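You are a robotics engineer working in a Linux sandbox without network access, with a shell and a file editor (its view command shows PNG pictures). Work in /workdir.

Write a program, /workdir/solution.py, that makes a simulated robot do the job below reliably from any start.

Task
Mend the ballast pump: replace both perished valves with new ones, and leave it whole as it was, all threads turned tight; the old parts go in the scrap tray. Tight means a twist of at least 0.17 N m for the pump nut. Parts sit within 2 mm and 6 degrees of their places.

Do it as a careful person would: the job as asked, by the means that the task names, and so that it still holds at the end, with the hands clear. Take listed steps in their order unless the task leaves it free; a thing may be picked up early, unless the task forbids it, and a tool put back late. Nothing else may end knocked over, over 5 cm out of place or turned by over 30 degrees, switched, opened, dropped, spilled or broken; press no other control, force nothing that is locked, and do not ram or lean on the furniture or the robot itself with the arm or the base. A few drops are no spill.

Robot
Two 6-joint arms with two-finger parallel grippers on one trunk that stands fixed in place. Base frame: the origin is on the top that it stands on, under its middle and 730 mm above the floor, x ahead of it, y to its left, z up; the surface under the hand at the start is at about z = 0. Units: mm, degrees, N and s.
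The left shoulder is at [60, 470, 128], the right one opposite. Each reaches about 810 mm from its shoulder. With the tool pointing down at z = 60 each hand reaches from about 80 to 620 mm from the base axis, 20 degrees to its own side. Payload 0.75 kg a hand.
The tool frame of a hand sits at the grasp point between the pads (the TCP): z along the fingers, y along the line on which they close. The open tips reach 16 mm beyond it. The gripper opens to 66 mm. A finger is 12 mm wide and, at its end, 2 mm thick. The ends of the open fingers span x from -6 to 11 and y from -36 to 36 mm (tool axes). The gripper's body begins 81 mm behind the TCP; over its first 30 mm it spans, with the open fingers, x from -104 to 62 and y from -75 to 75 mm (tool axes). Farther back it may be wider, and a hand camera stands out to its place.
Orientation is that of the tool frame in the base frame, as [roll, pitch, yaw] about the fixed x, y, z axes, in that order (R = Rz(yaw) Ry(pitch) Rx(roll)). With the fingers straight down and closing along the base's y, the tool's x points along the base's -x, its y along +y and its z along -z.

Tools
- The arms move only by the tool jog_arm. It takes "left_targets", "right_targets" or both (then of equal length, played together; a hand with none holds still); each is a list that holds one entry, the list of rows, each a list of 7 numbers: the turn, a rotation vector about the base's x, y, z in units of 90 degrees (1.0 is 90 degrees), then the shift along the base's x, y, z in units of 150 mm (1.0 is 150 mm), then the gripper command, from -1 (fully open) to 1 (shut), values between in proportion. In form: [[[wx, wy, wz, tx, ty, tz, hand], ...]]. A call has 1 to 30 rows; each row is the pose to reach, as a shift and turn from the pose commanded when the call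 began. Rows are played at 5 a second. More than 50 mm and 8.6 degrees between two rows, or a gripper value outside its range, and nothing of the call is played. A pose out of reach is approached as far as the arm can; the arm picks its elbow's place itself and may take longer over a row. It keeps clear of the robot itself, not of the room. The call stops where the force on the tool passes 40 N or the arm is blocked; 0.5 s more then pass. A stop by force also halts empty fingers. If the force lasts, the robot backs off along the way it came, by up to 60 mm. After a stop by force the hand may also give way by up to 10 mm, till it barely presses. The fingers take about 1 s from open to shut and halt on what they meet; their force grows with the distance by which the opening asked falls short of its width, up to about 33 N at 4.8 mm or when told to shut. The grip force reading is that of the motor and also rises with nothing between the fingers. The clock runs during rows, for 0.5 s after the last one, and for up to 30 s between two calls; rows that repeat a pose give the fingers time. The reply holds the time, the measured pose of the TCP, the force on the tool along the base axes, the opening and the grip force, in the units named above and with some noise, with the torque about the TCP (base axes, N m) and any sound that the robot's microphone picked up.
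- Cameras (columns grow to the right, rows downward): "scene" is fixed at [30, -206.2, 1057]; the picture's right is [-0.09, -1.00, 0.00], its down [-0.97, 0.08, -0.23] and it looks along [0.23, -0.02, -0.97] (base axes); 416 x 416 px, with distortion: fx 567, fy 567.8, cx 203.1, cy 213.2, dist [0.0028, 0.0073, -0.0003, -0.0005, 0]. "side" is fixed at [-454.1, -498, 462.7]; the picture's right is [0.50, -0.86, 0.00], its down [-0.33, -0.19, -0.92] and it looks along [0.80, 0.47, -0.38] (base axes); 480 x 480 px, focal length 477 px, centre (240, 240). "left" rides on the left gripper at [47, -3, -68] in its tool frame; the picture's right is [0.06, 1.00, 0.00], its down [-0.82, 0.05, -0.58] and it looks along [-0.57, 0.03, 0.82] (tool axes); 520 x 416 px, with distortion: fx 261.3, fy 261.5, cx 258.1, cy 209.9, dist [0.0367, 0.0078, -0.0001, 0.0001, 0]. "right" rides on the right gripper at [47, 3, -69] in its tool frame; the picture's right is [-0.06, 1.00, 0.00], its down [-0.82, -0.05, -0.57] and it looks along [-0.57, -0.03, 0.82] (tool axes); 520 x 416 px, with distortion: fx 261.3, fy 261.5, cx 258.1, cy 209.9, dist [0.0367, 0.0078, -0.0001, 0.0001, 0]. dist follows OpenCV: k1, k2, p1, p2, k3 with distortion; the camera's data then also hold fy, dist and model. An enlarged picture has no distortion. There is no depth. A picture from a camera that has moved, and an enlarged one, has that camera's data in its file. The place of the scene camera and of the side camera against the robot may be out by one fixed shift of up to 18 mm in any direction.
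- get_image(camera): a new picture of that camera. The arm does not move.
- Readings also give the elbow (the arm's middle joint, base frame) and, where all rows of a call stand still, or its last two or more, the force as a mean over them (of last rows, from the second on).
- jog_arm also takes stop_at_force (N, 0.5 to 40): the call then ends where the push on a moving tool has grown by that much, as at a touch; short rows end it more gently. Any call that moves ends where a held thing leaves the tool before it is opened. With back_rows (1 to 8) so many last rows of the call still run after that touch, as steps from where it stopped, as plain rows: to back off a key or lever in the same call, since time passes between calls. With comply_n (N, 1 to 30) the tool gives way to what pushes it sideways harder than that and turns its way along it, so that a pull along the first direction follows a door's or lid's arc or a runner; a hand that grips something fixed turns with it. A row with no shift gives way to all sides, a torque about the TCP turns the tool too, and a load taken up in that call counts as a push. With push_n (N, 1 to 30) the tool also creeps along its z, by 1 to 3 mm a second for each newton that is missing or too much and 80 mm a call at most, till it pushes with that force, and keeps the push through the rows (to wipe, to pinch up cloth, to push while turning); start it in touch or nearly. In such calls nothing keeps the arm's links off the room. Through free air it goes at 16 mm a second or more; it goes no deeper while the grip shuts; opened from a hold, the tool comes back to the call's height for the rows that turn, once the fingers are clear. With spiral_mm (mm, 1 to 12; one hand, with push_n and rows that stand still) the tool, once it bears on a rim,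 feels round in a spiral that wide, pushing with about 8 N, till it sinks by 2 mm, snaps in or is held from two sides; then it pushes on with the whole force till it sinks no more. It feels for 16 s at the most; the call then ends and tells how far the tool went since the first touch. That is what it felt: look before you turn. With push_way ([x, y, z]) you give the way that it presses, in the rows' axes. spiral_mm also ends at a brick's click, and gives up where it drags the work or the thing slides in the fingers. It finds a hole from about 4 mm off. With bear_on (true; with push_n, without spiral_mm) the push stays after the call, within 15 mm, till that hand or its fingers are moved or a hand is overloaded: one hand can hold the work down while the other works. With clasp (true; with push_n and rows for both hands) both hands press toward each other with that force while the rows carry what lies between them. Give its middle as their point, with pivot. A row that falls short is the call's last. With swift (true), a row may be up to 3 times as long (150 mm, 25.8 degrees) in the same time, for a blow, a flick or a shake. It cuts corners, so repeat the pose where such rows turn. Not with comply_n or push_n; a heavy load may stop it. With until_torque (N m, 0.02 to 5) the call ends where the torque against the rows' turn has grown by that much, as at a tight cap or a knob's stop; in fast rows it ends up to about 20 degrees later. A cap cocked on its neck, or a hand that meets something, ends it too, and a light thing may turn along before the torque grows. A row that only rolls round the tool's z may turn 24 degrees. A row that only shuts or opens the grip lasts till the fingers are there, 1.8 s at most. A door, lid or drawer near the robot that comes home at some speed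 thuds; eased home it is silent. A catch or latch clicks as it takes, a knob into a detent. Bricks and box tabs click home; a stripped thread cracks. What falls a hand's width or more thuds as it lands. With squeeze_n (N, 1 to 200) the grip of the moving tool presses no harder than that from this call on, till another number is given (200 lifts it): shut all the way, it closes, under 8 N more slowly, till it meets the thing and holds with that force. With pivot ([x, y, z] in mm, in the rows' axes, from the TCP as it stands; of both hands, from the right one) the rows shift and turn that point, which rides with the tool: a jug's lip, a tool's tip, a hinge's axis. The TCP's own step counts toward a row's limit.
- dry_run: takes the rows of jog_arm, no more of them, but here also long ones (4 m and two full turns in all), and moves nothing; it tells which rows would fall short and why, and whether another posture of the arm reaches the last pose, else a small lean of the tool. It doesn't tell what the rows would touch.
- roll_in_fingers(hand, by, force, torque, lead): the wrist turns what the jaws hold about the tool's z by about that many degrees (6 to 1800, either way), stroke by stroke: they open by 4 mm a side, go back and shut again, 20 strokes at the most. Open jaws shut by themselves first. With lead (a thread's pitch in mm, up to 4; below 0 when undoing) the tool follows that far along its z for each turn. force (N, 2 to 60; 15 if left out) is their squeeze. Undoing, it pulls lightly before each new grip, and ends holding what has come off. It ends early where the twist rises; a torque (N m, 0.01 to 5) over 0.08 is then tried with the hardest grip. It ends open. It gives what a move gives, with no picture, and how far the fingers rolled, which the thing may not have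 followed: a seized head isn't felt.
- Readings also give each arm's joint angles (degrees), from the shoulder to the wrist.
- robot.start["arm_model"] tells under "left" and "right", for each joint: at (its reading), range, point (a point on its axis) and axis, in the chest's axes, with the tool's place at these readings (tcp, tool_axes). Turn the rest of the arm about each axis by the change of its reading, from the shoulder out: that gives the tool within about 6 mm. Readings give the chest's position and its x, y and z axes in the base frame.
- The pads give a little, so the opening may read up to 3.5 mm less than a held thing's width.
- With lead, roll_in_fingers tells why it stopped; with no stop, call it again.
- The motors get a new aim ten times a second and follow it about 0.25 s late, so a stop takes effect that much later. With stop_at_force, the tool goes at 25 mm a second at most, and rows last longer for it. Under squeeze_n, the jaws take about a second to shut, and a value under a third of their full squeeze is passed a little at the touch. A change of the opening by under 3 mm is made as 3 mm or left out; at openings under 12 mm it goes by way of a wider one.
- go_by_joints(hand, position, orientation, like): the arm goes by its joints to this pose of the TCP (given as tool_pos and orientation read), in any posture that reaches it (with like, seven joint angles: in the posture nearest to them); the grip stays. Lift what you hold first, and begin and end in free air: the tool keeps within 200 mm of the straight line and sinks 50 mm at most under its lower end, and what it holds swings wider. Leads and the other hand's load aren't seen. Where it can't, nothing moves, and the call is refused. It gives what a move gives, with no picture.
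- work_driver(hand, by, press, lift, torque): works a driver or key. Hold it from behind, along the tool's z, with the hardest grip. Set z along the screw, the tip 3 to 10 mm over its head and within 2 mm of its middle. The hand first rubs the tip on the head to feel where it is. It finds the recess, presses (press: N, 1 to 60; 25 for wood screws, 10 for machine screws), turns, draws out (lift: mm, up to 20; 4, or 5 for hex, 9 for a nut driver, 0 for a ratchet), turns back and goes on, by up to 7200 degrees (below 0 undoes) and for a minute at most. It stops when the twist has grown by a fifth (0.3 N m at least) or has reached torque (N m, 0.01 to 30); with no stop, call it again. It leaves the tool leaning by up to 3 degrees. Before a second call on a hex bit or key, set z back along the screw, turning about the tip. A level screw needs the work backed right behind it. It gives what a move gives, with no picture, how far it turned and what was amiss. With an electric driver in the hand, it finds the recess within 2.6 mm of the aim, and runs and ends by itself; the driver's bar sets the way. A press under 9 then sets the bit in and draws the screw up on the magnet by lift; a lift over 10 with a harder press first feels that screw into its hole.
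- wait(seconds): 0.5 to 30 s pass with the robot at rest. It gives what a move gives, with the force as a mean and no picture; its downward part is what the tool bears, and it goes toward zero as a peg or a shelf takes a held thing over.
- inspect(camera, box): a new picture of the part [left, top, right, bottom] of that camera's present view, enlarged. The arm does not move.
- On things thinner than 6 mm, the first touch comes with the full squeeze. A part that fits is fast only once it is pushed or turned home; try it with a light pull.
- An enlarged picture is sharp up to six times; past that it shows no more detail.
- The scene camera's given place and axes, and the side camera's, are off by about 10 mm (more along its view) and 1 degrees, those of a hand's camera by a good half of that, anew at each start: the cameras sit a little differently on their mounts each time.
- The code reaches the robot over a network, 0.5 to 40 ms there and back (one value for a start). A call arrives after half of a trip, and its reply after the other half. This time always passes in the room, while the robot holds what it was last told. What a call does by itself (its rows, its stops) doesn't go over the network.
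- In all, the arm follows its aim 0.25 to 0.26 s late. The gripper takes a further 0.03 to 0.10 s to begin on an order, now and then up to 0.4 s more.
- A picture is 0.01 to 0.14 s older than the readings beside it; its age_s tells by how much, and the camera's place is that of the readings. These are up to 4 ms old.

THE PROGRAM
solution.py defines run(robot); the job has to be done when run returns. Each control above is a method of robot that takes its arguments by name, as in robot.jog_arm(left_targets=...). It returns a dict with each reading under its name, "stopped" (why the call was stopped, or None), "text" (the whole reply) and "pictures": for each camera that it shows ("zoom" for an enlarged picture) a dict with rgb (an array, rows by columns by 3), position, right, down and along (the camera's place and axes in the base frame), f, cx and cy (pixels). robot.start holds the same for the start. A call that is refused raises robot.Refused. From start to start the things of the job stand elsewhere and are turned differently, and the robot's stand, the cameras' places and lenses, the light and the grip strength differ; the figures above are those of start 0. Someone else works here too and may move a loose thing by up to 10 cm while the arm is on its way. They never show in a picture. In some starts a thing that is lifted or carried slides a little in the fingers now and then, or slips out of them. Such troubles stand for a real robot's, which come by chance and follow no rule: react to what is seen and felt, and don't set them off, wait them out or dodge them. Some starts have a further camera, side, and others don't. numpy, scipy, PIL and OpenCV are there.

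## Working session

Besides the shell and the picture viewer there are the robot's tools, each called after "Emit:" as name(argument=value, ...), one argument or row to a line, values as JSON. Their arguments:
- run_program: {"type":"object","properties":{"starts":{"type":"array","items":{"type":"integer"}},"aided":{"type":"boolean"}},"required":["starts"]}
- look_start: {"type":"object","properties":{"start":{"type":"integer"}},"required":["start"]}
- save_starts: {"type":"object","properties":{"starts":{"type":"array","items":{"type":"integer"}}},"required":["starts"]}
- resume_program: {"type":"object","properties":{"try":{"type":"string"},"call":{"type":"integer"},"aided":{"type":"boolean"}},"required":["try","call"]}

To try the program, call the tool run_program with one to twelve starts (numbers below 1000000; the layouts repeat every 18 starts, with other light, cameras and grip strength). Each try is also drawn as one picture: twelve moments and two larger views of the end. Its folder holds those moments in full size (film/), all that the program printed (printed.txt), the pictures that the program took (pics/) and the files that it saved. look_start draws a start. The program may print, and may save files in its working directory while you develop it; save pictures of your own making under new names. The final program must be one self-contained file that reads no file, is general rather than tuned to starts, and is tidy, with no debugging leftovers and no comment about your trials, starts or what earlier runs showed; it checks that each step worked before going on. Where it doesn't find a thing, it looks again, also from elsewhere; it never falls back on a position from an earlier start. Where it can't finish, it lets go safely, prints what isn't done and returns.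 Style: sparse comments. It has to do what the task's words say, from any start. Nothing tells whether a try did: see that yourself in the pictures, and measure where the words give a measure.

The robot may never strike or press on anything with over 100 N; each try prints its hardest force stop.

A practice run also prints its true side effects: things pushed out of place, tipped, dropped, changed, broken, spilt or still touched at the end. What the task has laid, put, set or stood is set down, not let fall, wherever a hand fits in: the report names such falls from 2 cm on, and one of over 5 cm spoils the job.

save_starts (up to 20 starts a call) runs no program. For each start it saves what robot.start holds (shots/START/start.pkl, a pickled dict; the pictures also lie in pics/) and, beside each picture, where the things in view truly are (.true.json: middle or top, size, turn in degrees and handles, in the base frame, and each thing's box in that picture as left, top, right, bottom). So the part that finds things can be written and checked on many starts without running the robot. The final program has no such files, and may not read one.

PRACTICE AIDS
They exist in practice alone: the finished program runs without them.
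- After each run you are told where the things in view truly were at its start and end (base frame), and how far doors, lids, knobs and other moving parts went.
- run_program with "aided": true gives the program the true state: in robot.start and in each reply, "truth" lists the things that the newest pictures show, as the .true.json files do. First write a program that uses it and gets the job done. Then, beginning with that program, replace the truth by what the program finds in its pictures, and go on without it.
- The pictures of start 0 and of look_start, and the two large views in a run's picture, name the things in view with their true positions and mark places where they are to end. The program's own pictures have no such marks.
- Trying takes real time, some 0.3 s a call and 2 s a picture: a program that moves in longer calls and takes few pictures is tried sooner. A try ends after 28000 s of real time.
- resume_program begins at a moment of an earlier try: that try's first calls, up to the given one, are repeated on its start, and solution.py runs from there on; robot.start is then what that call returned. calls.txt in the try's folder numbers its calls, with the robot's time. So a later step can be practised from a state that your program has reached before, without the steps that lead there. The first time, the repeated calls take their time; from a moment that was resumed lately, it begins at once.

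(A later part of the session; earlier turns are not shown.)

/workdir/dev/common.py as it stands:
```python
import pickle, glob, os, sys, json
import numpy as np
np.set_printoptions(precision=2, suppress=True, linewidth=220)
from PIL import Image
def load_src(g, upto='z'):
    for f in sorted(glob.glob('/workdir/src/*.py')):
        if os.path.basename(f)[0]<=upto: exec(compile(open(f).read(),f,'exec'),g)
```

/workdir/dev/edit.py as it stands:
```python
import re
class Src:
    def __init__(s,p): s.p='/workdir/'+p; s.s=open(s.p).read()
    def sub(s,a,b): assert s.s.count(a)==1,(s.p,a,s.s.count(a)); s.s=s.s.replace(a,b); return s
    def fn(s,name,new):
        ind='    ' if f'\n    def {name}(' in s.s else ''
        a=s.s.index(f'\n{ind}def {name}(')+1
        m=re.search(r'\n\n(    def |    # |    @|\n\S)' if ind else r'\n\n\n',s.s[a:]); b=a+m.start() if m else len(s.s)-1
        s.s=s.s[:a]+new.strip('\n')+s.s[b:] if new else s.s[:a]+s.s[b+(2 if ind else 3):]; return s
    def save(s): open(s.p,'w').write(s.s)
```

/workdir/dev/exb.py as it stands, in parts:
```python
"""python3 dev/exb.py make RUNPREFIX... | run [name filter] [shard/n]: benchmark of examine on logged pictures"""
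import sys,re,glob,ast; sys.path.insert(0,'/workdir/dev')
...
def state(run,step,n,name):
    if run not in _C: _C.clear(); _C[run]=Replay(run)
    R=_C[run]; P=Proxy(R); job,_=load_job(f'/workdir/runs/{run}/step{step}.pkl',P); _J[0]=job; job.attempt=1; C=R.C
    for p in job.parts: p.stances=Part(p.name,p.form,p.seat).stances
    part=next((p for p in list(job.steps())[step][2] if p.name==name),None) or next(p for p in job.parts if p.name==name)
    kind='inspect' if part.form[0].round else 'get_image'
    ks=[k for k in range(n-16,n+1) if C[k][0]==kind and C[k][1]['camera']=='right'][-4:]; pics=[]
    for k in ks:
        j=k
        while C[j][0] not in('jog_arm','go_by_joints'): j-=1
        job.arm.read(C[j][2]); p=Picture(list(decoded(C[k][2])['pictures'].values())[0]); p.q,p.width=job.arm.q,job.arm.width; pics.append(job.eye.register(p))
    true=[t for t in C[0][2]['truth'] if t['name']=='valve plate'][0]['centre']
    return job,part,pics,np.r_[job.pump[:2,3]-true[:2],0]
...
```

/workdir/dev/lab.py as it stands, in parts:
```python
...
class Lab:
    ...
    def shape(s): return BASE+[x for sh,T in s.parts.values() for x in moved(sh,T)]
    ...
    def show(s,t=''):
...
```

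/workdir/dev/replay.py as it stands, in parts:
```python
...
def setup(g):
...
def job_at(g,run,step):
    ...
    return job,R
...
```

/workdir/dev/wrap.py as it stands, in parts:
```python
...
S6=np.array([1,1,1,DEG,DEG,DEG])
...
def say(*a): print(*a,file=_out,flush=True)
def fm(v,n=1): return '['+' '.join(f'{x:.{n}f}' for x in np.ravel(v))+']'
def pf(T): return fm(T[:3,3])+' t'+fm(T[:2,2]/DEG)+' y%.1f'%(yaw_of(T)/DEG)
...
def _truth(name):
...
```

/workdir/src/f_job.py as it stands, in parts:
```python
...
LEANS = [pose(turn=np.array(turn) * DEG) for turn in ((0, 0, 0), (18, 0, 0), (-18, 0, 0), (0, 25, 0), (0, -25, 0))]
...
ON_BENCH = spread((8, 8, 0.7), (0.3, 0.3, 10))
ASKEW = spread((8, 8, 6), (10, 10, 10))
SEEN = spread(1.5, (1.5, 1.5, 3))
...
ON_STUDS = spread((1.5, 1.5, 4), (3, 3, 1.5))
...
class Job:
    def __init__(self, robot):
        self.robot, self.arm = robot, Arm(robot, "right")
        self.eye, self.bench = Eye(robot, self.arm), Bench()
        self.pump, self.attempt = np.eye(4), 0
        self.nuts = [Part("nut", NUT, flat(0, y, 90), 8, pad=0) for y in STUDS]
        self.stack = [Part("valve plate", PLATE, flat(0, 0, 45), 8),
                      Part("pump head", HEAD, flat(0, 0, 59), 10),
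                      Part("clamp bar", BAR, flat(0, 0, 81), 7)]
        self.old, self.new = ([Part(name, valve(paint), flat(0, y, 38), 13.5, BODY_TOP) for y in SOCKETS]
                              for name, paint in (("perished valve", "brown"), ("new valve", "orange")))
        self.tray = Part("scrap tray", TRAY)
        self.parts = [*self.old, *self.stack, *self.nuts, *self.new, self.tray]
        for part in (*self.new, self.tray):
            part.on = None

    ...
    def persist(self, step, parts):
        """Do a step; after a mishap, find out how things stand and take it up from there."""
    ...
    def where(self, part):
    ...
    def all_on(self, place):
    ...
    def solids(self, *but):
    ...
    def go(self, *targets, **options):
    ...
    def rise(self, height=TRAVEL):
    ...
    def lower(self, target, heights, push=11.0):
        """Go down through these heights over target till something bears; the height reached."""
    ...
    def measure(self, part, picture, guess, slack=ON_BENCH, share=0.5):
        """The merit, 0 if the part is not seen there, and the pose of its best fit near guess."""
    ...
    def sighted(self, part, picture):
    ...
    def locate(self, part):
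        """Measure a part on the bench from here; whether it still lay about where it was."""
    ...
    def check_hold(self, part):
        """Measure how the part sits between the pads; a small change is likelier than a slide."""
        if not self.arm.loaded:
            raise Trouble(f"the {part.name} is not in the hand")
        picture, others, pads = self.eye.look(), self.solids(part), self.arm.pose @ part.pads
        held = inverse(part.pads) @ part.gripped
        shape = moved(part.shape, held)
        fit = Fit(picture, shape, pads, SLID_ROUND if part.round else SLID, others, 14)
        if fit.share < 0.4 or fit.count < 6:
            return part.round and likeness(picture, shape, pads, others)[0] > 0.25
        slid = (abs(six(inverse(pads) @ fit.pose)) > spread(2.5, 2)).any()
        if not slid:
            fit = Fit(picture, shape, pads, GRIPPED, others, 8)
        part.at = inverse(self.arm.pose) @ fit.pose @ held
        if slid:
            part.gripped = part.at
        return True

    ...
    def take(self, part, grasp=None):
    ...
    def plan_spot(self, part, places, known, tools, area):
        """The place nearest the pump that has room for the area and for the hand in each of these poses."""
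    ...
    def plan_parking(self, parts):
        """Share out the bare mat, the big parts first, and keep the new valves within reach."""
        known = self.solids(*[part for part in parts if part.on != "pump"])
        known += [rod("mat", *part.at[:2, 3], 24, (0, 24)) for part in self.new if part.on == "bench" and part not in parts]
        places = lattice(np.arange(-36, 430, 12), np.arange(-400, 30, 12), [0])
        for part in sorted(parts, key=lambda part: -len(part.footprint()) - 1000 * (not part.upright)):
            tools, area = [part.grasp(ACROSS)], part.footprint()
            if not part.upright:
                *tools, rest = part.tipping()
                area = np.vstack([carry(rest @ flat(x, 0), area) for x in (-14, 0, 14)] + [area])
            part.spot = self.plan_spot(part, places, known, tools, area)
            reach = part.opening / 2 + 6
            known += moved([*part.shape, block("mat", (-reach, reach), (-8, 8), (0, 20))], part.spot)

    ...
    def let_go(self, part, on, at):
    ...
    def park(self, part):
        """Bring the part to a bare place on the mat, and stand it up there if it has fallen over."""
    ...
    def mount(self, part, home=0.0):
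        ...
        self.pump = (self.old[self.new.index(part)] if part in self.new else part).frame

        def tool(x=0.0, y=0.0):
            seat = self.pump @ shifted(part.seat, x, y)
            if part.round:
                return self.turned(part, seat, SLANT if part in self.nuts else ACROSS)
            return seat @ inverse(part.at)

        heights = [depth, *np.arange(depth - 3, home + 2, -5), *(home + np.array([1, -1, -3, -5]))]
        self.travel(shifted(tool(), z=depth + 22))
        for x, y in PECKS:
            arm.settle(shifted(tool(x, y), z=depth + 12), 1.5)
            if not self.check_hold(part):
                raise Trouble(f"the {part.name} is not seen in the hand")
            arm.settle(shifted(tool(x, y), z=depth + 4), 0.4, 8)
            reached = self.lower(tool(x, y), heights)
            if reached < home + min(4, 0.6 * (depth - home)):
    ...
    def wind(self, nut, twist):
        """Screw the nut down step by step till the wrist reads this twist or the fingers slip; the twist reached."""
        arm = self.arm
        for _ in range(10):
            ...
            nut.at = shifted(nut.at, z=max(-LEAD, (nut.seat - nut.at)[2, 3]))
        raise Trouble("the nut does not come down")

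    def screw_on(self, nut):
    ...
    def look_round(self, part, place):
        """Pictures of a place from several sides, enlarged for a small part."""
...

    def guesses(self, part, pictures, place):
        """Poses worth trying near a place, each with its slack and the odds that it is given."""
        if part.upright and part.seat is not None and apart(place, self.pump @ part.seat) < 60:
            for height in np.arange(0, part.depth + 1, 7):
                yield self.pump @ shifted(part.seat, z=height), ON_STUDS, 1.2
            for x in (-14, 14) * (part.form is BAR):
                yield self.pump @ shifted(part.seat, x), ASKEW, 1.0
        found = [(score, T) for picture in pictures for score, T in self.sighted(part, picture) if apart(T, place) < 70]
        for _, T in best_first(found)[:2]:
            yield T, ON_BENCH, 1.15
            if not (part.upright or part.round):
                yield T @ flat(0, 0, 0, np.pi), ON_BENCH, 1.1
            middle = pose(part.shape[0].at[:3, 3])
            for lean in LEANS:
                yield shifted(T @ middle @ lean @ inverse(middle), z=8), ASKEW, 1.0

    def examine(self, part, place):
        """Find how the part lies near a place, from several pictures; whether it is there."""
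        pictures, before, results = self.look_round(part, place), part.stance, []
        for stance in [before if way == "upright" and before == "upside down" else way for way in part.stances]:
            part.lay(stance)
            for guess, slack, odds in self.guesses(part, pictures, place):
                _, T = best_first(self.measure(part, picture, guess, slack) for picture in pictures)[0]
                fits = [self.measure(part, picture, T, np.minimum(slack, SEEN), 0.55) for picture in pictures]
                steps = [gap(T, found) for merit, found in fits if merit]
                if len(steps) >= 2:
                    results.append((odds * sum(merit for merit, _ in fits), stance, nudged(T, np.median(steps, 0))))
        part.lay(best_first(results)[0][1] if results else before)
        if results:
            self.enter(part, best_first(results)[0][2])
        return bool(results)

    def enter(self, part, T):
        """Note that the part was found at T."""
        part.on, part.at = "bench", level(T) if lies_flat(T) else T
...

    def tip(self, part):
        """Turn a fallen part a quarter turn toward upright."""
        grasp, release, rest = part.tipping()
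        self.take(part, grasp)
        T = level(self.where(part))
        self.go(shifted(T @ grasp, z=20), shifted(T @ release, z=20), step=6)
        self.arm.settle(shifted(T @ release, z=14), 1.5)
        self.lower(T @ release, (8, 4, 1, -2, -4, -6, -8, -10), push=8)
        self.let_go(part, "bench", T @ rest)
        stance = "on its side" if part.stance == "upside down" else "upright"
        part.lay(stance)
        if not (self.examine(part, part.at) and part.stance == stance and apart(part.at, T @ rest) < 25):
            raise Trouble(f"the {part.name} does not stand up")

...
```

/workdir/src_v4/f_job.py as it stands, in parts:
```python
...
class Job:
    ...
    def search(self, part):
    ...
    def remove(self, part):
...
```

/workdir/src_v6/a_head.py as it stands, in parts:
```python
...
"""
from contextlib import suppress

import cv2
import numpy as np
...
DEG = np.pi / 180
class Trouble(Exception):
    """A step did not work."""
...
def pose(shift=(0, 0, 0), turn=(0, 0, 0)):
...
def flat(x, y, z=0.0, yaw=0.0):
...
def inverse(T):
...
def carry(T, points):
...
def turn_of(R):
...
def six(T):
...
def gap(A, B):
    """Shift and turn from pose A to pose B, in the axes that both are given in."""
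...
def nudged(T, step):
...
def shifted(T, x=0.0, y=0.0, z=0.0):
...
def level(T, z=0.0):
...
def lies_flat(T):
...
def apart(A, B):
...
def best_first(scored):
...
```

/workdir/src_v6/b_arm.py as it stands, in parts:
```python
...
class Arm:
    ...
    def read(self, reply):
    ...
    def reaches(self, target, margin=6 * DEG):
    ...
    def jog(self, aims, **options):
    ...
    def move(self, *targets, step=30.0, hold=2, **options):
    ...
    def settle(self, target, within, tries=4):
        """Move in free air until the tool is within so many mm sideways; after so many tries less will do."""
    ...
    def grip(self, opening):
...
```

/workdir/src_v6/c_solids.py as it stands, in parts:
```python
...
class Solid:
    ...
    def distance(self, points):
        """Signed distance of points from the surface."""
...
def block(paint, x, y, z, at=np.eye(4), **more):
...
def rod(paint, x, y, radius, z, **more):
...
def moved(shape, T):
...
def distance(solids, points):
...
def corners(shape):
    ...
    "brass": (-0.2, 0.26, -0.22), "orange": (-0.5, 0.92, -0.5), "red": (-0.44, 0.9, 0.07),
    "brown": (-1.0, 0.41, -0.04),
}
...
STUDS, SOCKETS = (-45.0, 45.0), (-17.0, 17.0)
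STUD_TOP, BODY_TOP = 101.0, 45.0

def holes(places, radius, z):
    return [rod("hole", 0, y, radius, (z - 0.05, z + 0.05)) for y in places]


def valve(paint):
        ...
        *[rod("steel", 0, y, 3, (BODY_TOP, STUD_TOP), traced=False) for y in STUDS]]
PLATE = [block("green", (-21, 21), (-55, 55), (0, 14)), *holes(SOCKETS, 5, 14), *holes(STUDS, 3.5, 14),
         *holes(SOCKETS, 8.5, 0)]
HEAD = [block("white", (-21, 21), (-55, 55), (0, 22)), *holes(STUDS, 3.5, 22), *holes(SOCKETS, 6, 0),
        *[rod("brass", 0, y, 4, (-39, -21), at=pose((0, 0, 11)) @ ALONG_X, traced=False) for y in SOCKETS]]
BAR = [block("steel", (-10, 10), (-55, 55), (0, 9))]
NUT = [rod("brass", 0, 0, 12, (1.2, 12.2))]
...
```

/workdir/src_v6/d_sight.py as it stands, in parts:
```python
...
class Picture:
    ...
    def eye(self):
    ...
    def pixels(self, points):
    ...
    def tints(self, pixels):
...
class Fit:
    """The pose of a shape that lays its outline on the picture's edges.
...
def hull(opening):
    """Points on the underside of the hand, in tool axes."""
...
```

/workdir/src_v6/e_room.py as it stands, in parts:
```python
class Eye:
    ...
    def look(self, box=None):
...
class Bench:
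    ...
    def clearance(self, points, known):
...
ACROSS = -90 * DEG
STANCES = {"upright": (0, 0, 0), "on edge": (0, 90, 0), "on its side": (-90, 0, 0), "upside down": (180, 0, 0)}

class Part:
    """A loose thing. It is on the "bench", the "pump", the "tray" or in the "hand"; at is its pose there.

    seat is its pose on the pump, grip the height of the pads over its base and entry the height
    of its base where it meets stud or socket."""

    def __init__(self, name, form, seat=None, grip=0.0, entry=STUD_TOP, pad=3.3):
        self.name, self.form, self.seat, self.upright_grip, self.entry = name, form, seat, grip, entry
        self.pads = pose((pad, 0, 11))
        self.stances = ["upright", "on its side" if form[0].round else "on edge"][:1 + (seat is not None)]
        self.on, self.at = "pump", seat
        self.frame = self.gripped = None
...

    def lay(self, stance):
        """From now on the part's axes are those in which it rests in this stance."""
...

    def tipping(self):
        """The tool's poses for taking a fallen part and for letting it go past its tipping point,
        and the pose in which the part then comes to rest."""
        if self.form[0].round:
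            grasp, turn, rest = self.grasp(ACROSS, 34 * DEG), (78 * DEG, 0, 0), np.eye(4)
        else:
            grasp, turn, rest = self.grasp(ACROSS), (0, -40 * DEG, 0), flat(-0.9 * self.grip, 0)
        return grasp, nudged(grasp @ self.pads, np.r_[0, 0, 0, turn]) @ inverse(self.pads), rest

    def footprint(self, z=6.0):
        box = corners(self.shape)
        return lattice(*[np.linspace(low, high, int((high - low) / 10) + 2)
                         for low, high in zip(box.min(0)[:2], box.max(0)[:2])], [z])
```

```bash
cd /workdir && cat > /tmp/z.py <<'E'
import sys; sys.path.insert(0,'/workdir/dev')
from exb import *
job,part,pics,off=state('031_start128',11,770,'pump head'); ims=[]
T=flat(*(np.array([233-9*np.cos(8*DEG),-127-9*np.sin(8*DEG),0])+off),8*DEG)
for p in pics:
    f=Fit(p,HEAD[:1],T,ON_BENCH); c=p.pixels(carry(f.pose,[[0,17,22],[0,-17,22],[0,0,22],[0,45,22],[10,30,22]]))
    print(fm(p.tints(c[None])[0],2))
    x,y=c[2].astype(int); ims.append(cv2.resize(p.soft[max(y-50,0):,max(x-50,0):][:100,:100],(400,400),interpolation=cv2.INTER_CUBIC))
job,part,pics,off=state('031_start134',3,268,'clamp bar'); im2=[]
T=flat(*(np.array([125,-185,0])+off),-44*DEG)
for p in pics:
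    x,y=p.pixels(carry(T,[0,0,9])).astype(int); im2.append(cv2.resize(p.soft[max(y-75,0):,max(x-75,0):][:150,:150],(400,400),interpolation=cv2.INTER_CUBIC))
Image.fromarray(np.clip(np.vstack([np.hstack(ims),np.hstack(im2)]),0,255).astype(np.uint8)).save('/tmp/show.png')
E
python3 /tmp/z.py
```

```text
[0.21 0.17 0.11 0.13 0.19 0.11 0.44 0.18 0.11 -1.11 0.20 0.04 0.50 0.18 0.11]
[0.08 0.19 0.10 0.10 0.18 0.10 0.41 0.18 0.11 -0.75 0.20 0.08 0.42 0.19 0.11]
[-0.19 0.18 0.11 -0.14 0.18 0.12 0.49 0.19 0.10 0.05 0.19 0.10 0.51 0.18 0.11]
[-0.12 0.18 0.09 -0.24 0.19 0.09 0.35 0.19 0.10 -1.12 0.19 0.05 0.41 0.18 0.10]
```

View /tmp/show.png

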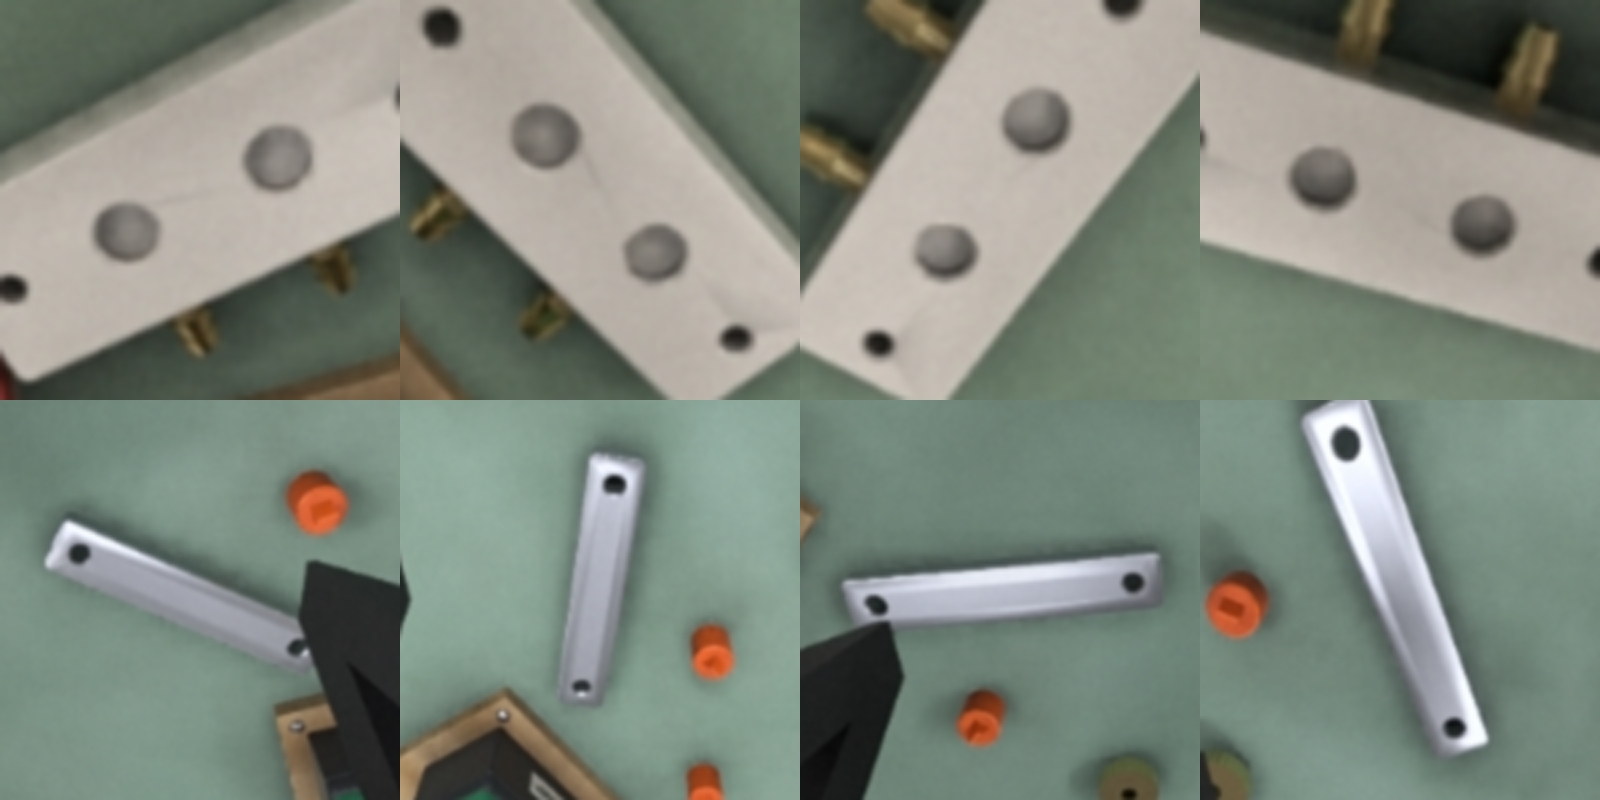

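```bash
cd /workdir && python3 - <<'E'
import sys; sys.path.insert(0,'dev')
from edit import Src
Src('src/a_head.py').sub('from contextlib import suppress\n','from contextlib import suppress\nfrom copy import copy\n').save()
s=Src('src/c_solids.py')
s.sub('''    "brown": (-1.0, 0.41, -0.04),''','''    "brown": (-1.0, 0.41, -0.04), "grey": (-0.3, 0.18, 0.1),''')
s.sub('''def holes(places, radius, z):
    return [rod("hole", 0, y, radius, (z - 0.05, z + 0.05)) for y in places]''','''def holes(places, radius, *heights, paint="hole"):
    return [rod(paint, 0, y, radius, (z - 0.05, z + 0.05)) for y in places for z in heights]''')
s.sub('''*holes(SOCKETS, 5, 14), *holes(STUDS, 3.5, 14),
         *holes(SOCKETS, 8.5, 0)]''','''*holes(STUDS, 3.5, 0, 14), *holes(SOCKETS, 5, 14),
         *holes(SOCKETS, 8.5, 0)]''')
s.sub('''*holes(STUDS, 3.5, 22), *holes(SOCKETS, 6, 0),''','''*holes(STUDS, 3.5, 0, 22), *holes(SOCKETS, 6, 0, paint="grey"),''')
s.sub('''BAR = [block("steel", (-10, 10), (-55, 55), (0, 9))]''','''BAR = [block("steel", (-10, 10), (-55, 55), (0, 9)), *holes(STUDS, 3.5, 0, 9)]''')
s.save()
s=Src('src/e_room.py')
s.sub('''STANCES = {"upright": (0, 0, 0), "on edge": (0, 90, 0), "on its side": (-90, 0, 0), "upside down": (180, 0, 0)}''',
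'''STANCES = {"upright": (0, 0, 0), "on edge": (0, 90, 0), "on its side": (-90, 0, 0), "on end": (-90, 0, 0),
           "upside down": (180, 0, 0)}''')
s.sub('''    seat is its pose on the pump, grip the height of the pads over its base and entry the height
    of its base where it meets stud or socket."""

    def __init__(self, name, form, seat=None, grip=0.0, entry=STUD_TOP, pad=3.3):''','''    seat is its pose on the pump, grip the height of the pads over its base and entry the height
    of its base where it meets stud or socket. fallen are the other stances that can be told by sight."""

    def __init__(self, name, form, seat=None, grip=0.0, fallen=(), entry=STUD_TOP, pad=3.3):''')
s.sub('''        self.stances = ["upright", "on its side" if form[0].round else "on edge"][:1 + (seat is not None)]
''','''        self.stances = ["upright", *fallen]
''')
s.fn('tipping','''    def tipping(self):
        """For turning a fallen part toward upright: the tool's poses on taking it and on letting it go
        past its tipping point, and the pose and stance in which the part then comes to rest."""
        if self.stance == "on edge":
            grasp = self.grasp(ACROSS)
            release = nudged(grasp @ self.pads, np.r_[0, 0, 0, 0, -40 * DEG, 0]) @ inverse(self.pads)
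            return grasp, release, flat(-0.9 * self.grip, 0), "upright"
        grasp = self.grasp(ACROSS, (50 if self.stance == "on end" else 34) * DEG)
        turn, halfway = (78, "on its side") if self.form[0].round else (90, "on end")
        motion = pose((0, 0, self.size[1] / 2), (turn * DEG, 0, 0)) @ pose((0, 0, -self.size[2] / 2))
        return grasp, motion @ grasp, np.eye(4), halfway if self.stance == "upside down" else "upright"
''')
s.save()
s=Src('src/f_job.py')
s.sub('''        self.nuts = [Part("nut", NUT, flat(0, y, 90), 8, pad=0) for y in STUDS]
        self.stack = [Part("valve plate", PLATE, flat(0, 0, 45), 8),
                      Part("pump head", HEAD, flat(0, 0, 59), 10),
                      Part("clamp bar", BAR, flat(0, 0, 81), 7)]
        self.old, self.new = ([Part(name, valve(paint), flat(0, y, 38), 13.5, BODY_TOP) for y in SOCKETS]
                              for name, paint in (("perished valve", "brown"), ("new valve", "orange")))
''','''        self.nuts = [Part("nut", NUT, flat(0, y, 90), 8, ["on its side"], pad=0) for y in STUDS]
        self.stack = [Part("valve plate", PLATE, flat(0, 0, 45), 8, ["on edge", "upside down"]),
                      Part("pump head", HEAD, flat(0, 0, 59), 10, ["on edge", "upside down"]),
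                      Part("clamp bar", BAR, flat(0, 0, 81), 7, ["on edge"])]
        self.old, self.new = (
            [Part(name, valve(paint), flat(0, y, 38), 13.5, ["on its side"], BODY_TOP) for y in SOCKETS]
            for name, paint in (("perished valve", "brown"), ("new valve", "orange")))
''')
s.sub('''            tools, area = [part.grasp(ACROSS)], part.footprint()
            if not part.upright:
                *tools, rest = part.tipping()
                area = np.vstack([carry(rest @ flat(x, 0), area) for x in (-14, 0, 14)] + [area])
            part.spot = self.plan_spot(part, places, known, tools, area)
''','''            tools, area, fallen = [part.grasp(ACROSS)], part.footprint(), copy(part)
            while not fallen.upright:
                grasp, release, rest, stance = fallen.tipping()
                fallen.lay(stance)
                tools += [grasp, release]
                area = np.vstack([area, *(carry(rest @ flat(x, 0), fallen.footprint()) for x in (-14, 14))])
            part.spot = self.plan_spot(part, places, known, tools, area)
''')
s.fn('guesses','''    def guesses(self, part, pictures, place):
        """Poses worth trying near a place, each with its slack and the odds that it is given."""
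        if part.seat is not None and apart(place, self.pump @ part.seat) < 60:
            for height in np.arange(0, part.depth + 1, 7) if part.upright else ():
                yield self.pump @ shifted(part.seat, z=height), ON_STUDS, 1.2
            for side in (-1, 1) if part.form is BAR else ():
                yield self.pump @ shifted(part.seat, side * (part.size[0] / 2 + 4)), ON_BENCH, 1.15
        found = [(score, T) for picture in pictures for score, T in self.sighted(part, picture) if apart(T, place) < 70]
        for _, T in best_first(found)[:2]:
            yield T, ON_BENCH, 1.15
            if not (part.upright or part.round):
                yield T @ flat(0, 0, 0, np.pi), ON_BENCH, 1.1
            if self.bench.clearance(carry(T, part.footprint()), self.solids(part)).min() < 10:
                middle = pose(part.shape[0].at[:3, 3])
                for lean in LEANS:
                    yield shifted(T @ middle @ lean @ inverse(middle), z=8), ASKEW, 1.0
''')
s.fn('examine','''    def examine(self, part, place):
        """Find how the part lies near a place, from several pictures; whether it is there."""
        pictures, before, results = self.look_round(part, place), part.stance, []
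        for stance in part.stances if before in part.stances else [before, *part.stances[part.round:]]:
            part.lay(stance)
            for guess, slack, odds in self.guesses(part, pictures, place):
                _, T = best_first(self.measure(part, picture, guess, slack) for picture in pictures)[0]
                fits = [self.measure(part, picture, T, np.minimum(slack, SEEN), 0.55) for picture in pictures]
                steps = [gap(T, found) for merit, found in fits if merit]
                if len(steps) >= 2:
                    T = nudged(T, np.median(steps, 0))
                    sunk = max(0.0, -corners(moved(part.shape[:1], T))[:, 2].min())
                    results.append((odds * sum(merit for merit, _ in fits) / (1 + (sunk / 5) ** 2), stance, T))
        part.lay(best_first(results)[0][1] if results else before)
        if results:
            self.enter(part, best_first(results)[0][2])
        return bool(results)
''')
s.fn('tip','''    def tip(self, part):
        """Turn a fallen part a quarter turn toward upright."""
        grasp, release, rest, stance = part.tipping()
        self.take(part, grasp)
        T, height = level(self.where(part)), max(grasp[2, 3], release[2, 3]) + 20
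        self.go(*(shifted(T @ tool, z=height - tool[2, 3]) for tool in (grasp, release)), step=6)
        self.arm.settle(shifted(T @ release, z=20), 1.5)
        self.lower(T @ release, (12, 8, 4, 1, -2, -4, -6, -8, -10), push=8)
        self.let_go(part, "bench", T @ rest)
        part.lay(stance)
        if not (self.examine(part, part.at) and part.stance == stance and apart(part.at, T @ rest) < 25):
            raise Trouble(f"the {part.name} does not stand up")
''')
s.save()
p='dev/exb.py'; t=open(p).read()
t=t.replace("    for p in job.parts: p.stances=Part(p.name,p.form,p.seat).stances\n","    for p in job.stack: p.stances=['upright','on edge','upside down'][:2 if p.form is BAR else 3]\n")
open(p,'w').write(t)
E
(python3 dev/exb.py 031 bar,head,plate 0/2 > /tmp/b0.txt 2>&1 & python3 dev/exb.py 031 bar,head,plate 1/2 > /tmp/b1.txt 2>&1; wait); cat /tmp/b0.txt /tmp/b1.txt
```

```text
start126 620 plate true z 7.0 tilt 0 | upright bench err [1 1 0] tilt [0 0] dyaw 1 cpu 21
start127 274  head true z 70.0 tilt 0 | upright pump err [9 -0 -1] tilt [-0 -0] dyaw 1 cpu 25
start127 646 p bar true z 5.0 tilt 0 | NONE d99 cpu 9
start127 671 p bar true z 5.0 tilt 0 | upright bench err [-2 -1 -0] tilt [0 0] dyaw 0 cpu 18
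start128 225 p bar true z 86.0 tilt 0 | upright pump err [-1 0 -1] tilt [-0 0] dyaw 0 cpu 9
start128 642 plate true z 18.0 tilt 12 | upright bench err [-1 -0 -1] tilt [2 11] dyaw -0 cpu 28
start128 746  head true z 11.0 tilt 180 | NONE d92 cpu 12
start128 770  head true z 11.0 tilt 180 | upside down bench err [-10 -1 0] tilt [0 0] dyaw -180 cpu 21
start129 436 plate true z 52.0 tilt 0 | upright pump err [-0 -0 -1] tilt [-0 -0] dyaw 0 cpu 25
start130 361 p bar true z 86.0 tilt 0 | upright pump err [-0 -0 -1] tilt [-0 -0] dyaw 1 cpu 6
start131 273  head true z 11.0 tilt 0 | upright bench err [8 -0 0] tilt [0 0] dyaw -0 cpu 10
start131 338 plate true z 52.0 tilt 0 | upright pump err [-0 -0 -1] tilt [-0 -0] dyaw 0 cpu 25
start132 336 p bar true z 86.0 tilt 0 | upright pump err [-0 -0 -1] tilt [-0 -0] dyaw -0 cpu 6
start132 444 plate true z 52.0 tilt 0 | upright pump err [-0 -0 -1] tilt [-0 -0] dyaw 0 cpu 27
start134 268 p bar true z 5.0 tilt 0 | upright bench err [0 -3 -0] tilt [0 0] dyaw 1 cpu 7
start134 279 p bar true z 5.0 tilt 0 | upright bench err [1 -2 -0] tilt [0 0] dyaw 1 cpu 8
start136 277 p bar true z 86.0 tilt 0 | upright pump err [-0 -0 -1] tilt [-0 -0] dyaw -1 cpu 7
start138 271 p bar true z 91.0 tilt 90 | on edge bench err [-0 0 -2] tilt [-0 -0] dyaw 0 cpu 7
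start138 299 p bar true z 91.0 tilt 90 | on edge bench err [-0 0 -1] tilt [-0 0] dyaw 0 cpu 7
start138 326 p bar true z 91.0 tilt 90 | on edge bench err [0 0 -1] tilt [-0 0] dyaw 0 cpu 8
start138 351 p bar true z 91.0 tilt 90 | on edge bench err [-0 0 -1] tilt [-0 0] dyaw 0 cpu 6
start138 376 p bar true z 91.0 tilt 90 | on edge bench err [0 0 -2] tilt [0 1] dyaw 1 cpu 11
start138 412 p bar true z 91.0 tilt 90 | NONE d199 cpu 16
start138 502 p bar true z 91.0 tilt 90 | on edge bench err [-1 1 -1] tilt [0 0] dyaw 1 cpu 7
start138 529 p bar true z 91.0 tilt 90 | on edge bench err [-0 -0 -1] tilt [0 0] dyaw -0 cpu 8
start140 219 p bar true z 86.0 tilt 0 | upright pump err [-0 0 -0] tilt [-0 0] dyaw -1 cpu 8
start140 317 plate true z 13.0 tilt 6 | upright bench err [1 -0 -2] tilt [-0 5] dyaw -1 cpu 23
start142 301 p bar true z 86.0 tilt 0 | upright pump err [-0 0 -1] tilt [-0 0] dyaw -0 cpu 7
start142 372  head true z 70.0 tilt 0 | upright pump err [8 -0 -1] tilt [-0 -0] dyaw -1 cpu 25
```

```bash
cd /workdir && cat > /tmp/n.py <<'E'
import sys,re,glob,numpy as np
for run in sorted(glob.glob('/workdir/runs/03[01]*')):
    L=[l.strip() for l in open(run+'/log.txt')]; out=[]; inm=False
    for i,s in enumerate(L):
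        if s.startswith('> mount nut'): inm=True
        if s.startswith('= check_hold nut'): zg=float(re.search(r'\[(.*?)\]',s).group(1).split()[2])
        if s.startswith('= let_go nut upright pump [') and '97.0]' in s[:50] and inm:
            k=i
            while not L[k].startswith('> let_go'): k-=1
            z=float(re.search(r'\[(.*?)\]',L[k-1]).group(1).split()[2]); F=re.search(r'F \[(.*?)\]',L[k-1]).group(1).split()[2]
            n=0
            while L[k-1-n].startswith('#'): n+=1
            out.append(f'{z-zg-97:.1f}/{F}/{n}'); inm=False
    print(run[-3:],*out,end=' | ')
E
python3 /tmp/n.py; cat > /tmp/bh.py <<'E'
import sys; sys.path.insert(0,'/workdir/dev')
from replay import *
g=globals(); setup(g)
F0=Fit.__init__
def F(s,picture,shape,guess,slack,others=(),reach=8):
    if shape[0].paint=='steel' and len(shape)>1 and reach!=8+1e-9:
        F0(s,picture,shape[:1],guess,slack,others,reach); a=(s.pose,s.share,s.count)
        F0(s,picture,shape,guess,slack,others,reach)
        if a[2] or s.count: print(run[-3:],step,sys._getframe(1).f_code.co_name[:5],sys._getframe(2).f_code.co_name[:5],'%.2f/%d %.2f/%d'%(a[1],a[2],s.share,s.count),fm(six(inverse(a[0])@s.pose)/S6))
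    else: F0(s,picture,shape,guess,slack,others,reach)
Fit.__init__=F
for run in ('030_start109','030_start110','030_start115','030_start125'):
  for step in (12,):
    job,R=job_at(g,run,step); job.stack[2].gripped=None
    text,fn,args=list(job.steps())[step]
    job.travel=lambda t:(job.arm.jog([job.arm.aim]),job.arm.jog([job.arm.aim]),job.arm.jog([job.arm.aim]))
    try: fn(*args)
    except (Done,Trouble) as e: print(step,'END',e)
E
echo; python3 /tmp/bh.py
```

```text
108 -1.3/15.6/5 -1.0/15.5/5 | 109 -0.7/13.5/4 -0.9/13.4/5 | 110 -1.3/16.6/5 -1.1/15.3/5 | 111 -0.9/12.2/5 -0.7/9.4/5 | 112 -1.2/13.2/4 -1.4/11.5/4 | 115 -1.1/15.3/5 -0.9/13.7/5 | 117 -1.0/13.0/5 -1.2/12.6/4 | 120 -1.1/14.9/5 -0.5/11.2/4 | 123 -1.2/14.3/5 -0.7/11.2/5 | 125 -0.5/13.4/5 -0.5/12.1/3 | t13 -0.9/15.0/5 -0.6/12.2/4 | t96 -1.0/14.7/4 -0.1/3.3/5 | 126 -0.4/13.7/5 -0.4/12.2/4 | 127 | 128 -1.0/11.6/4 -1.5/13.8/4 | 129 -1.3/11.4/4 -3.0/2.8/5 | 130 -0.8/14.8/4 -0.9/14.1/5 | 131 -0.9/14.2/4 -0.9/10.7/5 | 132 -1.8/14.8/5 -0.5/9.6/5 | 134 | 136 -1.5/13.5/5 -1.4/8.0/5 | 138 | 140 -1.0/14.0/4 -1.1/12.1/5 | 142 -1.3/13.8/5 -0.7/16.7/4 | 
109 12 measu locat 1.00/85 0.92/108 [0.0 -0.1 -0.0 -0.1 0.0 -0.0]
109 12 measu spot_ 1.00/85 0.92/108 [0.0 -0.1 -0.0 -0.1 0.0 -0.0]
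109 12 measu locat 0.99/86 0.93/111 [-0.0 -0.1 0.0 -0.1 0.0 -0.0]
109 12 measu spot_ 0.94/72 0.77/72 [-0.0 -0.0 0.1 -0.0 0.0 -0.0]
109 12 check g 1.00/52 0.82/67 [1.7 0.1 -0.4 0.0 -1.0 -0.2]
109 12 check g 0.62/47 0.45/48 [-0.1 0.0 -0.0 -0.0 -0.1 -0.0]
12 END the clamp bar does not sit right
110 12 measu locat 1.00/90 1.00/122 [-0.0 -0.1 -0.0 0.0 -0.0 0.0]
110 12 measu spot_ 0.90/71 0.73/74 [-0.0 0.2 0.1 -0.0 -0.0 0.0]
110 12 measu locat 1.00/87 0.91/109 [0.0 0.2 -0.2 -0.1 -0.0 -0.0]
110 12 measu spot_ 0.92/73 0.77/73 [-0.0 -0.0 0.0 -0.0 -0.0 -0.0]
110 12 check g 0.87/67 0.67/74 [0.0 -0.0 -0.0 -0.0 -0.0 0.0]
110 12 check g 0.74/68 0.52/65 [0.1 0.0 0.1 -0.0 -0.7 -0.0]
12 END the pump does not look as it should
115 12 measu locat 1.00/82 0.98/109 [0.0 -0.0 -0.2 -0.0 -0.0 0.0]
115 12 measu spot_ 0.96/69 0.98/109 [-0.0 12.6 -0.1 -0.0 -0.0 0.0]
115 12 measu spot_ 0.25/10 0.44/26 [-0.1 1.1 -0.0 -0.0 -0.0 0.8]
115 12 measu spot_ 0.26/11 0.19/12 [0.0 -0.1 0.0 0.0 0.0 0.0]
115 12 measu locat 1.00/82 0.97/103 [0.0 0.1 -0.2 -0.1 -0.0 -0.0]
115 12 measu spot_ 0.92/66 0.75/66 [-0.0 -0.0 0.0 -0.0 -0.0 -0.0]
115 12 check g 0.98/53 0.71/55 [1.6 0.0 -0.3 -0.0 -0.8 -0.1]
115 12 measu seate 0.97/77 0.96/79 [-0.0 -0.6 0.4 0.3 -0.5 0.0]
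125 12 measu locat 0.99/80 0.99/107 [-0.0 -0.3 0.1 0.0 -0.0 0.0]
125 12 measu spot_ 0.94/68 0.99/107 [-0.0 12.3 0.0 0.0 -0.0 0.0]
125 12 measu spot_ 0.47/7 0.44/7 [-0.1 1.9 0.0 0.0 -0.0 0.7]
125 12 measu locat 1.00/82 0.99/106 [-0.0 -0.1 -0.1 -0.0 -0.0 0.0]
125 12 measu spot_ 0.92/67 0.75/67 [-0.0 -0.0 0.0 -0.0 -0.0 0.0]
12 END the fingers met something
```

```bash
cd /workdir && python3 - <<'E'
import sys; sys.path.insert(0,'dev')
from edit import Src
s=Src('src/f_job.py')
s.sub('''        shape = moved(part.shape, held)
''','''        shape = moved(part.shape[:1] if part.form is BAR else part.shape, held)  # studs show through the bar's holes
''')
s.sub('np.array([1, -1, -3, -5])','np.array([1, -1, -3, -5, -7])')
s.sub('''        raise Trouble("the nut does not come down")
''','''        nut.lay("upside down")
        raise Trouble("the nut does not take the thread")
''')
s.save()
E
cat > dev/x5.py <<'E'
# practice only: produce fallen stances with the robot, then let the program recover
def _slot():
    for k in range(99):
        try: os.mkdir(f'/workdir/slots/{k}'); return k
        except FileExistsError: pass
        except OSError: return random.randrange(12)
SLOT=_slot() if 'Replay' not in globals() else 0
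PLANS=[('head flip','bar edge'),('plate flip','head edge'),('nut flip','plate edge'),('bar edge','plate flip'),('plate edge','head flip'),('head edge','nut flip')]
def _forget(job,part):
    """as after a slip"""
    part.lay('upright'); part.on,part.at='bench',level(part.at)
    def step(p):
        if not job.attempt: raise Trouble('staged')
        if not p.upright or not lies_flat(p.at): job.park(p)
    job.persist(step,(part,))
def _blind_tip(job,part):
    job.examine=lambda *a: True
    try: job.tip(part)
    finally: del job.examine
    job.eye.look(); job.robot.get_image(camera='scene'); say('SLID staged',part.name,part.stance,_truth(part.name))
def _experiment(job,what):
    name,kind=what.split(); part={'head':job.stack[1],'plate':job.stack[0],'bar':job.stack[2],'nut':job.nuts[1]}[name]
    say('SLID EXPERIMENT',what,'#%d'%job.robot.n)
    job.locate(part) if False else None
    job.tip=lambda p:(_ for _ in ()).throw(StopIteration())
    part.lay('upside down'); loc=job.locate
    full=part.shape; part.shape=part.shape[:1]+[s for s in part.shape[1:] if s.paint=='brass']
    try: job.park(part)
    except StopIteration: pass
    finally: del job.tip
    _blind_tip(job,part); part.shape=part.shape[:1]+[s for s in part.shape[1:] if s.paint=='brass']
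    if kind=='edge':
        keep=STANCES['on end']; side=-90 if name=='head' else 90
        STANCES['on end']=tuple(turn_of(flat(0,0,0,-side*DEG)@pose(turn=(-np.pi/2,0,0)))/DEG)
        part.lay('on end'); part.at=part.at@flat(0,0,0,side*DEG); part.shape=part.shape[:1]; STANCES['on end']=keep
        g,r,_,_=part.tipping()
        if not (job.arm.reaches(part.at@g) and job.arm.reaches(part.at@r)): say('SLID cannot reach')
    _blind_tip(job,part)
    if name=='nut':
        part.lay('upright'); job.persist(job.screw_on,(part,)); say('SLID nut on',_truth('nut')); job.persist(job.park,(part,))
    else: _forget(job,part)
    job.robot.get_image(camera='scene'); say('SLID DONE',what,'#%d'%job.robot.n,part.stance,_truth(part.name))
if SLOT<6:
    MOSTDROPS=0
    def _steps(s,_st=Job.steps):
        todo=list(PLANS[SLOT])
        for k,item in enumerate(_st(s)):
            if k==3 and 'nut flip' in todo: todo.remove('nut flip'); yield 'x',(lambda:_once(s,'nut flip')),()
            if k==6:
                for w in todo: yield 'x',(lambda w=w:_once(s,w)),()
                yield 'x',s.put_back,(s.stack[0],); yield 'x',s.put_back,(s.stack[1],); yield 'x',s.put_back,(s.stack[2],)
                return
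            yield item
    def _once(job,what):
        try: _experiment(job,what)
        except Trouble as e:
            say('SLID FAILED',what,e); job.arm.grip(66); job.rise(200)
            for p in job.all_on('hand'): p.on,p.at='bench',level(job.where(p))
    Job.steps=_steps
E
(python3 dev/exb.py 031 nut,valve 0/2 > /tmp/b0.txt 2>&1 & python3 dev/exb.py 031 nut,valve 1/2 > /tmp/b1.txt 2>&1; wait); cat /tmp/b0.txt /tmp/b1.txt | grep -v plate
```

```text
start126 117 nut true z 7.0 tilt 0 | upright bench err [1 2 -0] tilt [0 0] dyaw 120 cpu 4
start126 152 nut true z 7.0 tilt 0 | upright bench err [-0 2 -0] tilt [0 0] dyaw 81 cpu 4
start128 490 valve true z 8.0 tilt 90 | on its side bench err [-2 -3 -0] tilt [0 0] dyaw -90 cpu 3
start128 558 valve true z 12.0 tilt 0 | upright bench err [1 1 -4] tilt [0 0] dyaw 107 cpu 3
start128 1011 nut true z 100.0 tilt 0 | upright pump err [-0 -0 -1] tilt [-0 -0] dyaw -164 cpu 7
start129 121 nut true z 7.0 tilt 0 | upright bench err [1 0 -0] tilt [0 0] dyaw 84 cpu 4
start129 260 nut true z 12.0 tilt 90 | on its side bench err [-4 -1 -0] tilt [0 0] dyaw 91 cpu 4
start129 335 nut true z 7.0 tilt 180 | upright bench err [-1 -2 -0] tilt [0 0] dyaw 143 cpu 4
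start129 504 valve true z 12.0 tilt 0 | upright bench err [-0 2 -4] tilt [0 0] dyaw -1 cpu 11
start129 1000 nut true z 97.0 tilt 180 | upright pump err [-0 -0 -0] tilt [-0 -0] dyaw 175 cpu 10
start129 1437 nut true z 97.0 tilt 180 | upright pump err [-0 -1 -0] tilt [-0 -0] dyaw 173 cpu 11
start129 1877 nut true z 97.0 tilt 180 | upright pump err [-0 -1 -0] tilt [-0 -0] dyaw 144 cpu 11
start129 2331 nut true z 97.0 tilt 180 | upright pump err [-0 -0 -0] tilt [-0 -0] dyaw 141 cpu 10
start129 2845 nut true z 97.0 tilt 180 | upright pump err [-0 -0 -0] tilt [-0 -0] dyaw 120 cpu 11
start129 3371 nut true z 97.0 tilt 180 | upright pump err [-0 -0 -0] tilt [-0 -0] dyaw 95 cpu 11
start129 3939 nut true z 97.0 tilt 180 | upright pump err [-0 -1 -0] tilt [-0 -0] dyaw 146 cpu 10
start130 119 nut true z 8.0 tilt 21 | on its side bench err [0 -1 2] tilt [52 5] dyaw -51 cpu 9
start130 260 nut true z 7.0 tilt 0 | upright bench err [-1 4 -0] tilt [0 0] dyaw 148 cpu 4
start130 303 nut true z 7.0 tilt 0 | upright bench err [-0 4 -0] tilt [0 0] dyaw 143 cpu 4
start131 408 valve true z 8.0 tilt 90 | on its side bench err [0 -3 -0] tilt [0 0] dyaw 91 cpu 10
start131 436 valve true z 8.0 tilt 90 | on its side bench err [1 -2 -0] tilt [0 0] dyaw 90 cpu 11
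start131 610 valve true z 12.0 tilt 0 | upright bench err [-1 0 -4] tilt [0 0] dyaw -106 cpu 4
start132 250 nut true z 102.0 tilt 0 | upright pump err [0 -0 1] tilt [-0 -0] dyaw 14 cpu 9
start132 575 valve true z 12.0 tilt 0 | upright bench err [-2 1 -4] tilt [0 0] dyaw -44 cpu 4
start132 873 nut true z 7.0 tilt 0 | upright bench err [1 1 -0] tilt [0 0] dyaw 165 cpu 4
start134 117 nut true z 7.0 tilt 0 | upright bench err [2 1 -0] tilt [0 0] dyaw 122 cpu 4
start136 210 nut true z 7.0 tilt 0 | upright bench err [-2 1 -0] tilt [0 0] dyaw 168 cpu 4
start136 406 valve true z 12.0 tilt 90 | on its side tray err [0 3 -2] tilt [5 5] dyaw -91 cpu 10
start136 438 valve true z 51.0 tilt 55 | on its side bench err [-0 -2 -4] tilt [-8 -35] dyaw 68 cpu 14
start138 196 nut true z 7.0 tilt 180 | upright bench err [-1 -1 -0] tilt [0 0] dyaw 35 cpu 4
start140 437 valve true z 12.0 tilt 0 | NONE d74 cpu 2
start140 465 valve true z 12.0 tilt 0 | upright bench err [-3 -2 -4] tilt [0 0] dyaw 117 cpu 4
start140 549 valve true z 12.0 tilt 0 | upright bench err [0 2 -4] tilt [0 0] dyaw 94 cpu 5
start140 847 nut true z 7.0 tilt 0 | upright bench err [-4 3 -0] tilt [0 0] dyaw 177 cpu 4
start142 229 nut true z 7.0 tilt 0 | upright bench err [1 1 3] tilt [-7 5] dyaw 111 cpu 11
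start142 521 valve true z 16.0 tilt 0 | NONE d35 cpu 6
start142 549 valve true z 8.0 tilt 90 | on its side bench err [-4 -2 -0] tilt [0 0] dyaw -91 cpu 11
```

```bash
cd /workdir && python3 - <<'E'
import sys; sys.path.insert(0,'dev')
from edit import Src
s=Src('src/f_job.py')
s.sub('''                    results.append((odds * sum(merit for merit, _ in fits) / (1 + (sunk / 5) ** 2), stance, T))
''','''                    odds *= T[2, 2] / (1 + (sunk / 5) ** 2)
                    results.append((odds * sum(merit for merit, _ in fits), stance, T))
''')
s.save()
E
cat > dev/kin.py <<'E'
"""kinematic dry run of the staged experiments: perfect arm, blind"""
import sys,random; sys.path.insert(0,'/workdir/dev')
from replay import *
g=globals(); setup(g); exec(open('/workdir/dev/x5.py').read())
def blind(job):
    arm=job.arm; low=[1e9,1e9]
    def jog(aims,**o):
        for a in aims:
            arm.q=a+arm.sag; P=carry(arm.pose,hull(arm.width)); load=job.all_on('hand')
            low[0]=min(low[0],P[:,2].min()); low[1]=min(low[1],distance(job.solids(*load,*cur),P).min())
        arm.aim=aims[-1]; arm.force=np.zeros(3); arm.width=arm.opening or cur[0].width
    arm.jog=jog; arm.friction=lambda q:np.zeros(6); arm.sag=np.zeros(6)
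    job.locate=lambda p:True; job.check_hold=lambda p:True; job.eye.look=lambda *a:None; job.bench.note=lambda *a,**k:None
    def lower(t,h,push=0): arm.move(t); return 0.0
    job.lower=lower
    class R:
        n=0; truth=None; Refused=KeyError
        def get_image(s,**k): pass
    job.robot=R(); return low
for run in sys.argv[1:]:
  for what in ('head flip','plate flip','head edge','plate edge','bar edge'):
    job,R=job_at(g,run,6); name=what.split()[0]; cur=[{'head':job.stack[1],'plate':job.stack[0],'bar':job.stack[2]}[name]]
    for p in job.stack: p.stances=['upright','on edge','upside down'][:2 if p.form is BAR else 3]
    low=blind(job)
    def fg(job,part):
        part.lay('on edge' if 'edge' in what else 'upside down'); job.examine=lambda *a:True; job.park(part)
    _forget=fg; t=time.process_time()
    try: _experiment(job,what); r='ok'
    except Trouble as e: r=str(e)
    print(run,what,r,fm(low),pf(cur[0].at),'cpu %.0f'%(time.process_time()-t),flush=True)
E
python3 dev/kin.py 030_start109 030_start123 030_start117; grep "cannot reach" /tmp/replay.txt; python3 dev/exb.py 031 119
```

```text
030_start109 head flip ok [3.5 22.0] [360.0 -376.0 0.0] t[0.0 0.0] y-180.0 cpu 18
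030_start109 plate flip ok [-0.5 20.5] [360.0 -328.0 0.0] t[0.0 0.0] y-0.0 cpu 17
030_start109 head edge a pose is out of reach [6.7 22.0] [360.0 -376.0 0.0] t[0.0 0.0] y90.0 cpu 10
030_start109 plate edge a pose is out of reach [0.9 20.5] [360.0 -328.0 0.0] t[0.0 0.0] y90.0 cpu 9
030_start109 bar edge ok [-0.0 6.0] [399.4 -11.0 0.0] t[0.0 0.0] y-30.0 cpu 18
030_start123 head flip ok [3.5 14.2] [240.0 -399.9 0.0] t[0.0 0.0] y30.0 cpu 19
030_start123 plate flip ok [-0.5 6.0] [120.0 -232.0 0.0] t[0.0 0.0] y30.0 cpu 17
030_start123 head edge ok [5.8 -67.1] [239.1 -37.6 0.0] t[0.0 0.0] y-30.0 cpu 15
030_start123 plate edge a pose is out of reach [1.8 13.3] [120.0 -232.0 0.0] t[0.0 0.0] y120.0 cpu 9
030_start123 bar edge a pose is out of reach [0.5 11.9] [228.0 -387.9 0.0] t[0.0 0.0] y120.0 cpu 10
030_start117 head flip ok [3.5 13.3] [204.0 -280.0 0.0] t[0.0 0.0] y-90.0 cpu 18
030_start117 plate flip ok [-0.5 18.9] [276.0 -376.0 0.0] t[0.0 0.0] y-0.0 cpu 17
030_start117 head edge a pose is out of reach [6.4 13.3] [204.0 -280.0 0.0] t[0.0 0.0] y180.0 cpu 9
030_start117 plate edge a pose is out of reach [2.9 18.9] [276.0 -376.0 0.0] t[0.0 0.0] y90.0 cpu 9
030_start117 bar edge there is no room for the clamp bar [1000000000.0 1000000000.0] [337.2 -14.9 -0.5] t[0.0 0.0] y60.1 cpu 7
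SLID cannot reach
SLID cannot reach
SLID cannot reach
SLID cannot reach
SLID cannot reach
SLID cannot reach
SLID cannot reach
start130 119 nut true z 8.0 tilt 21 | upright bench err [-0 -2 7] tilt [-16 -7] dyaw 37 cpu 9
```

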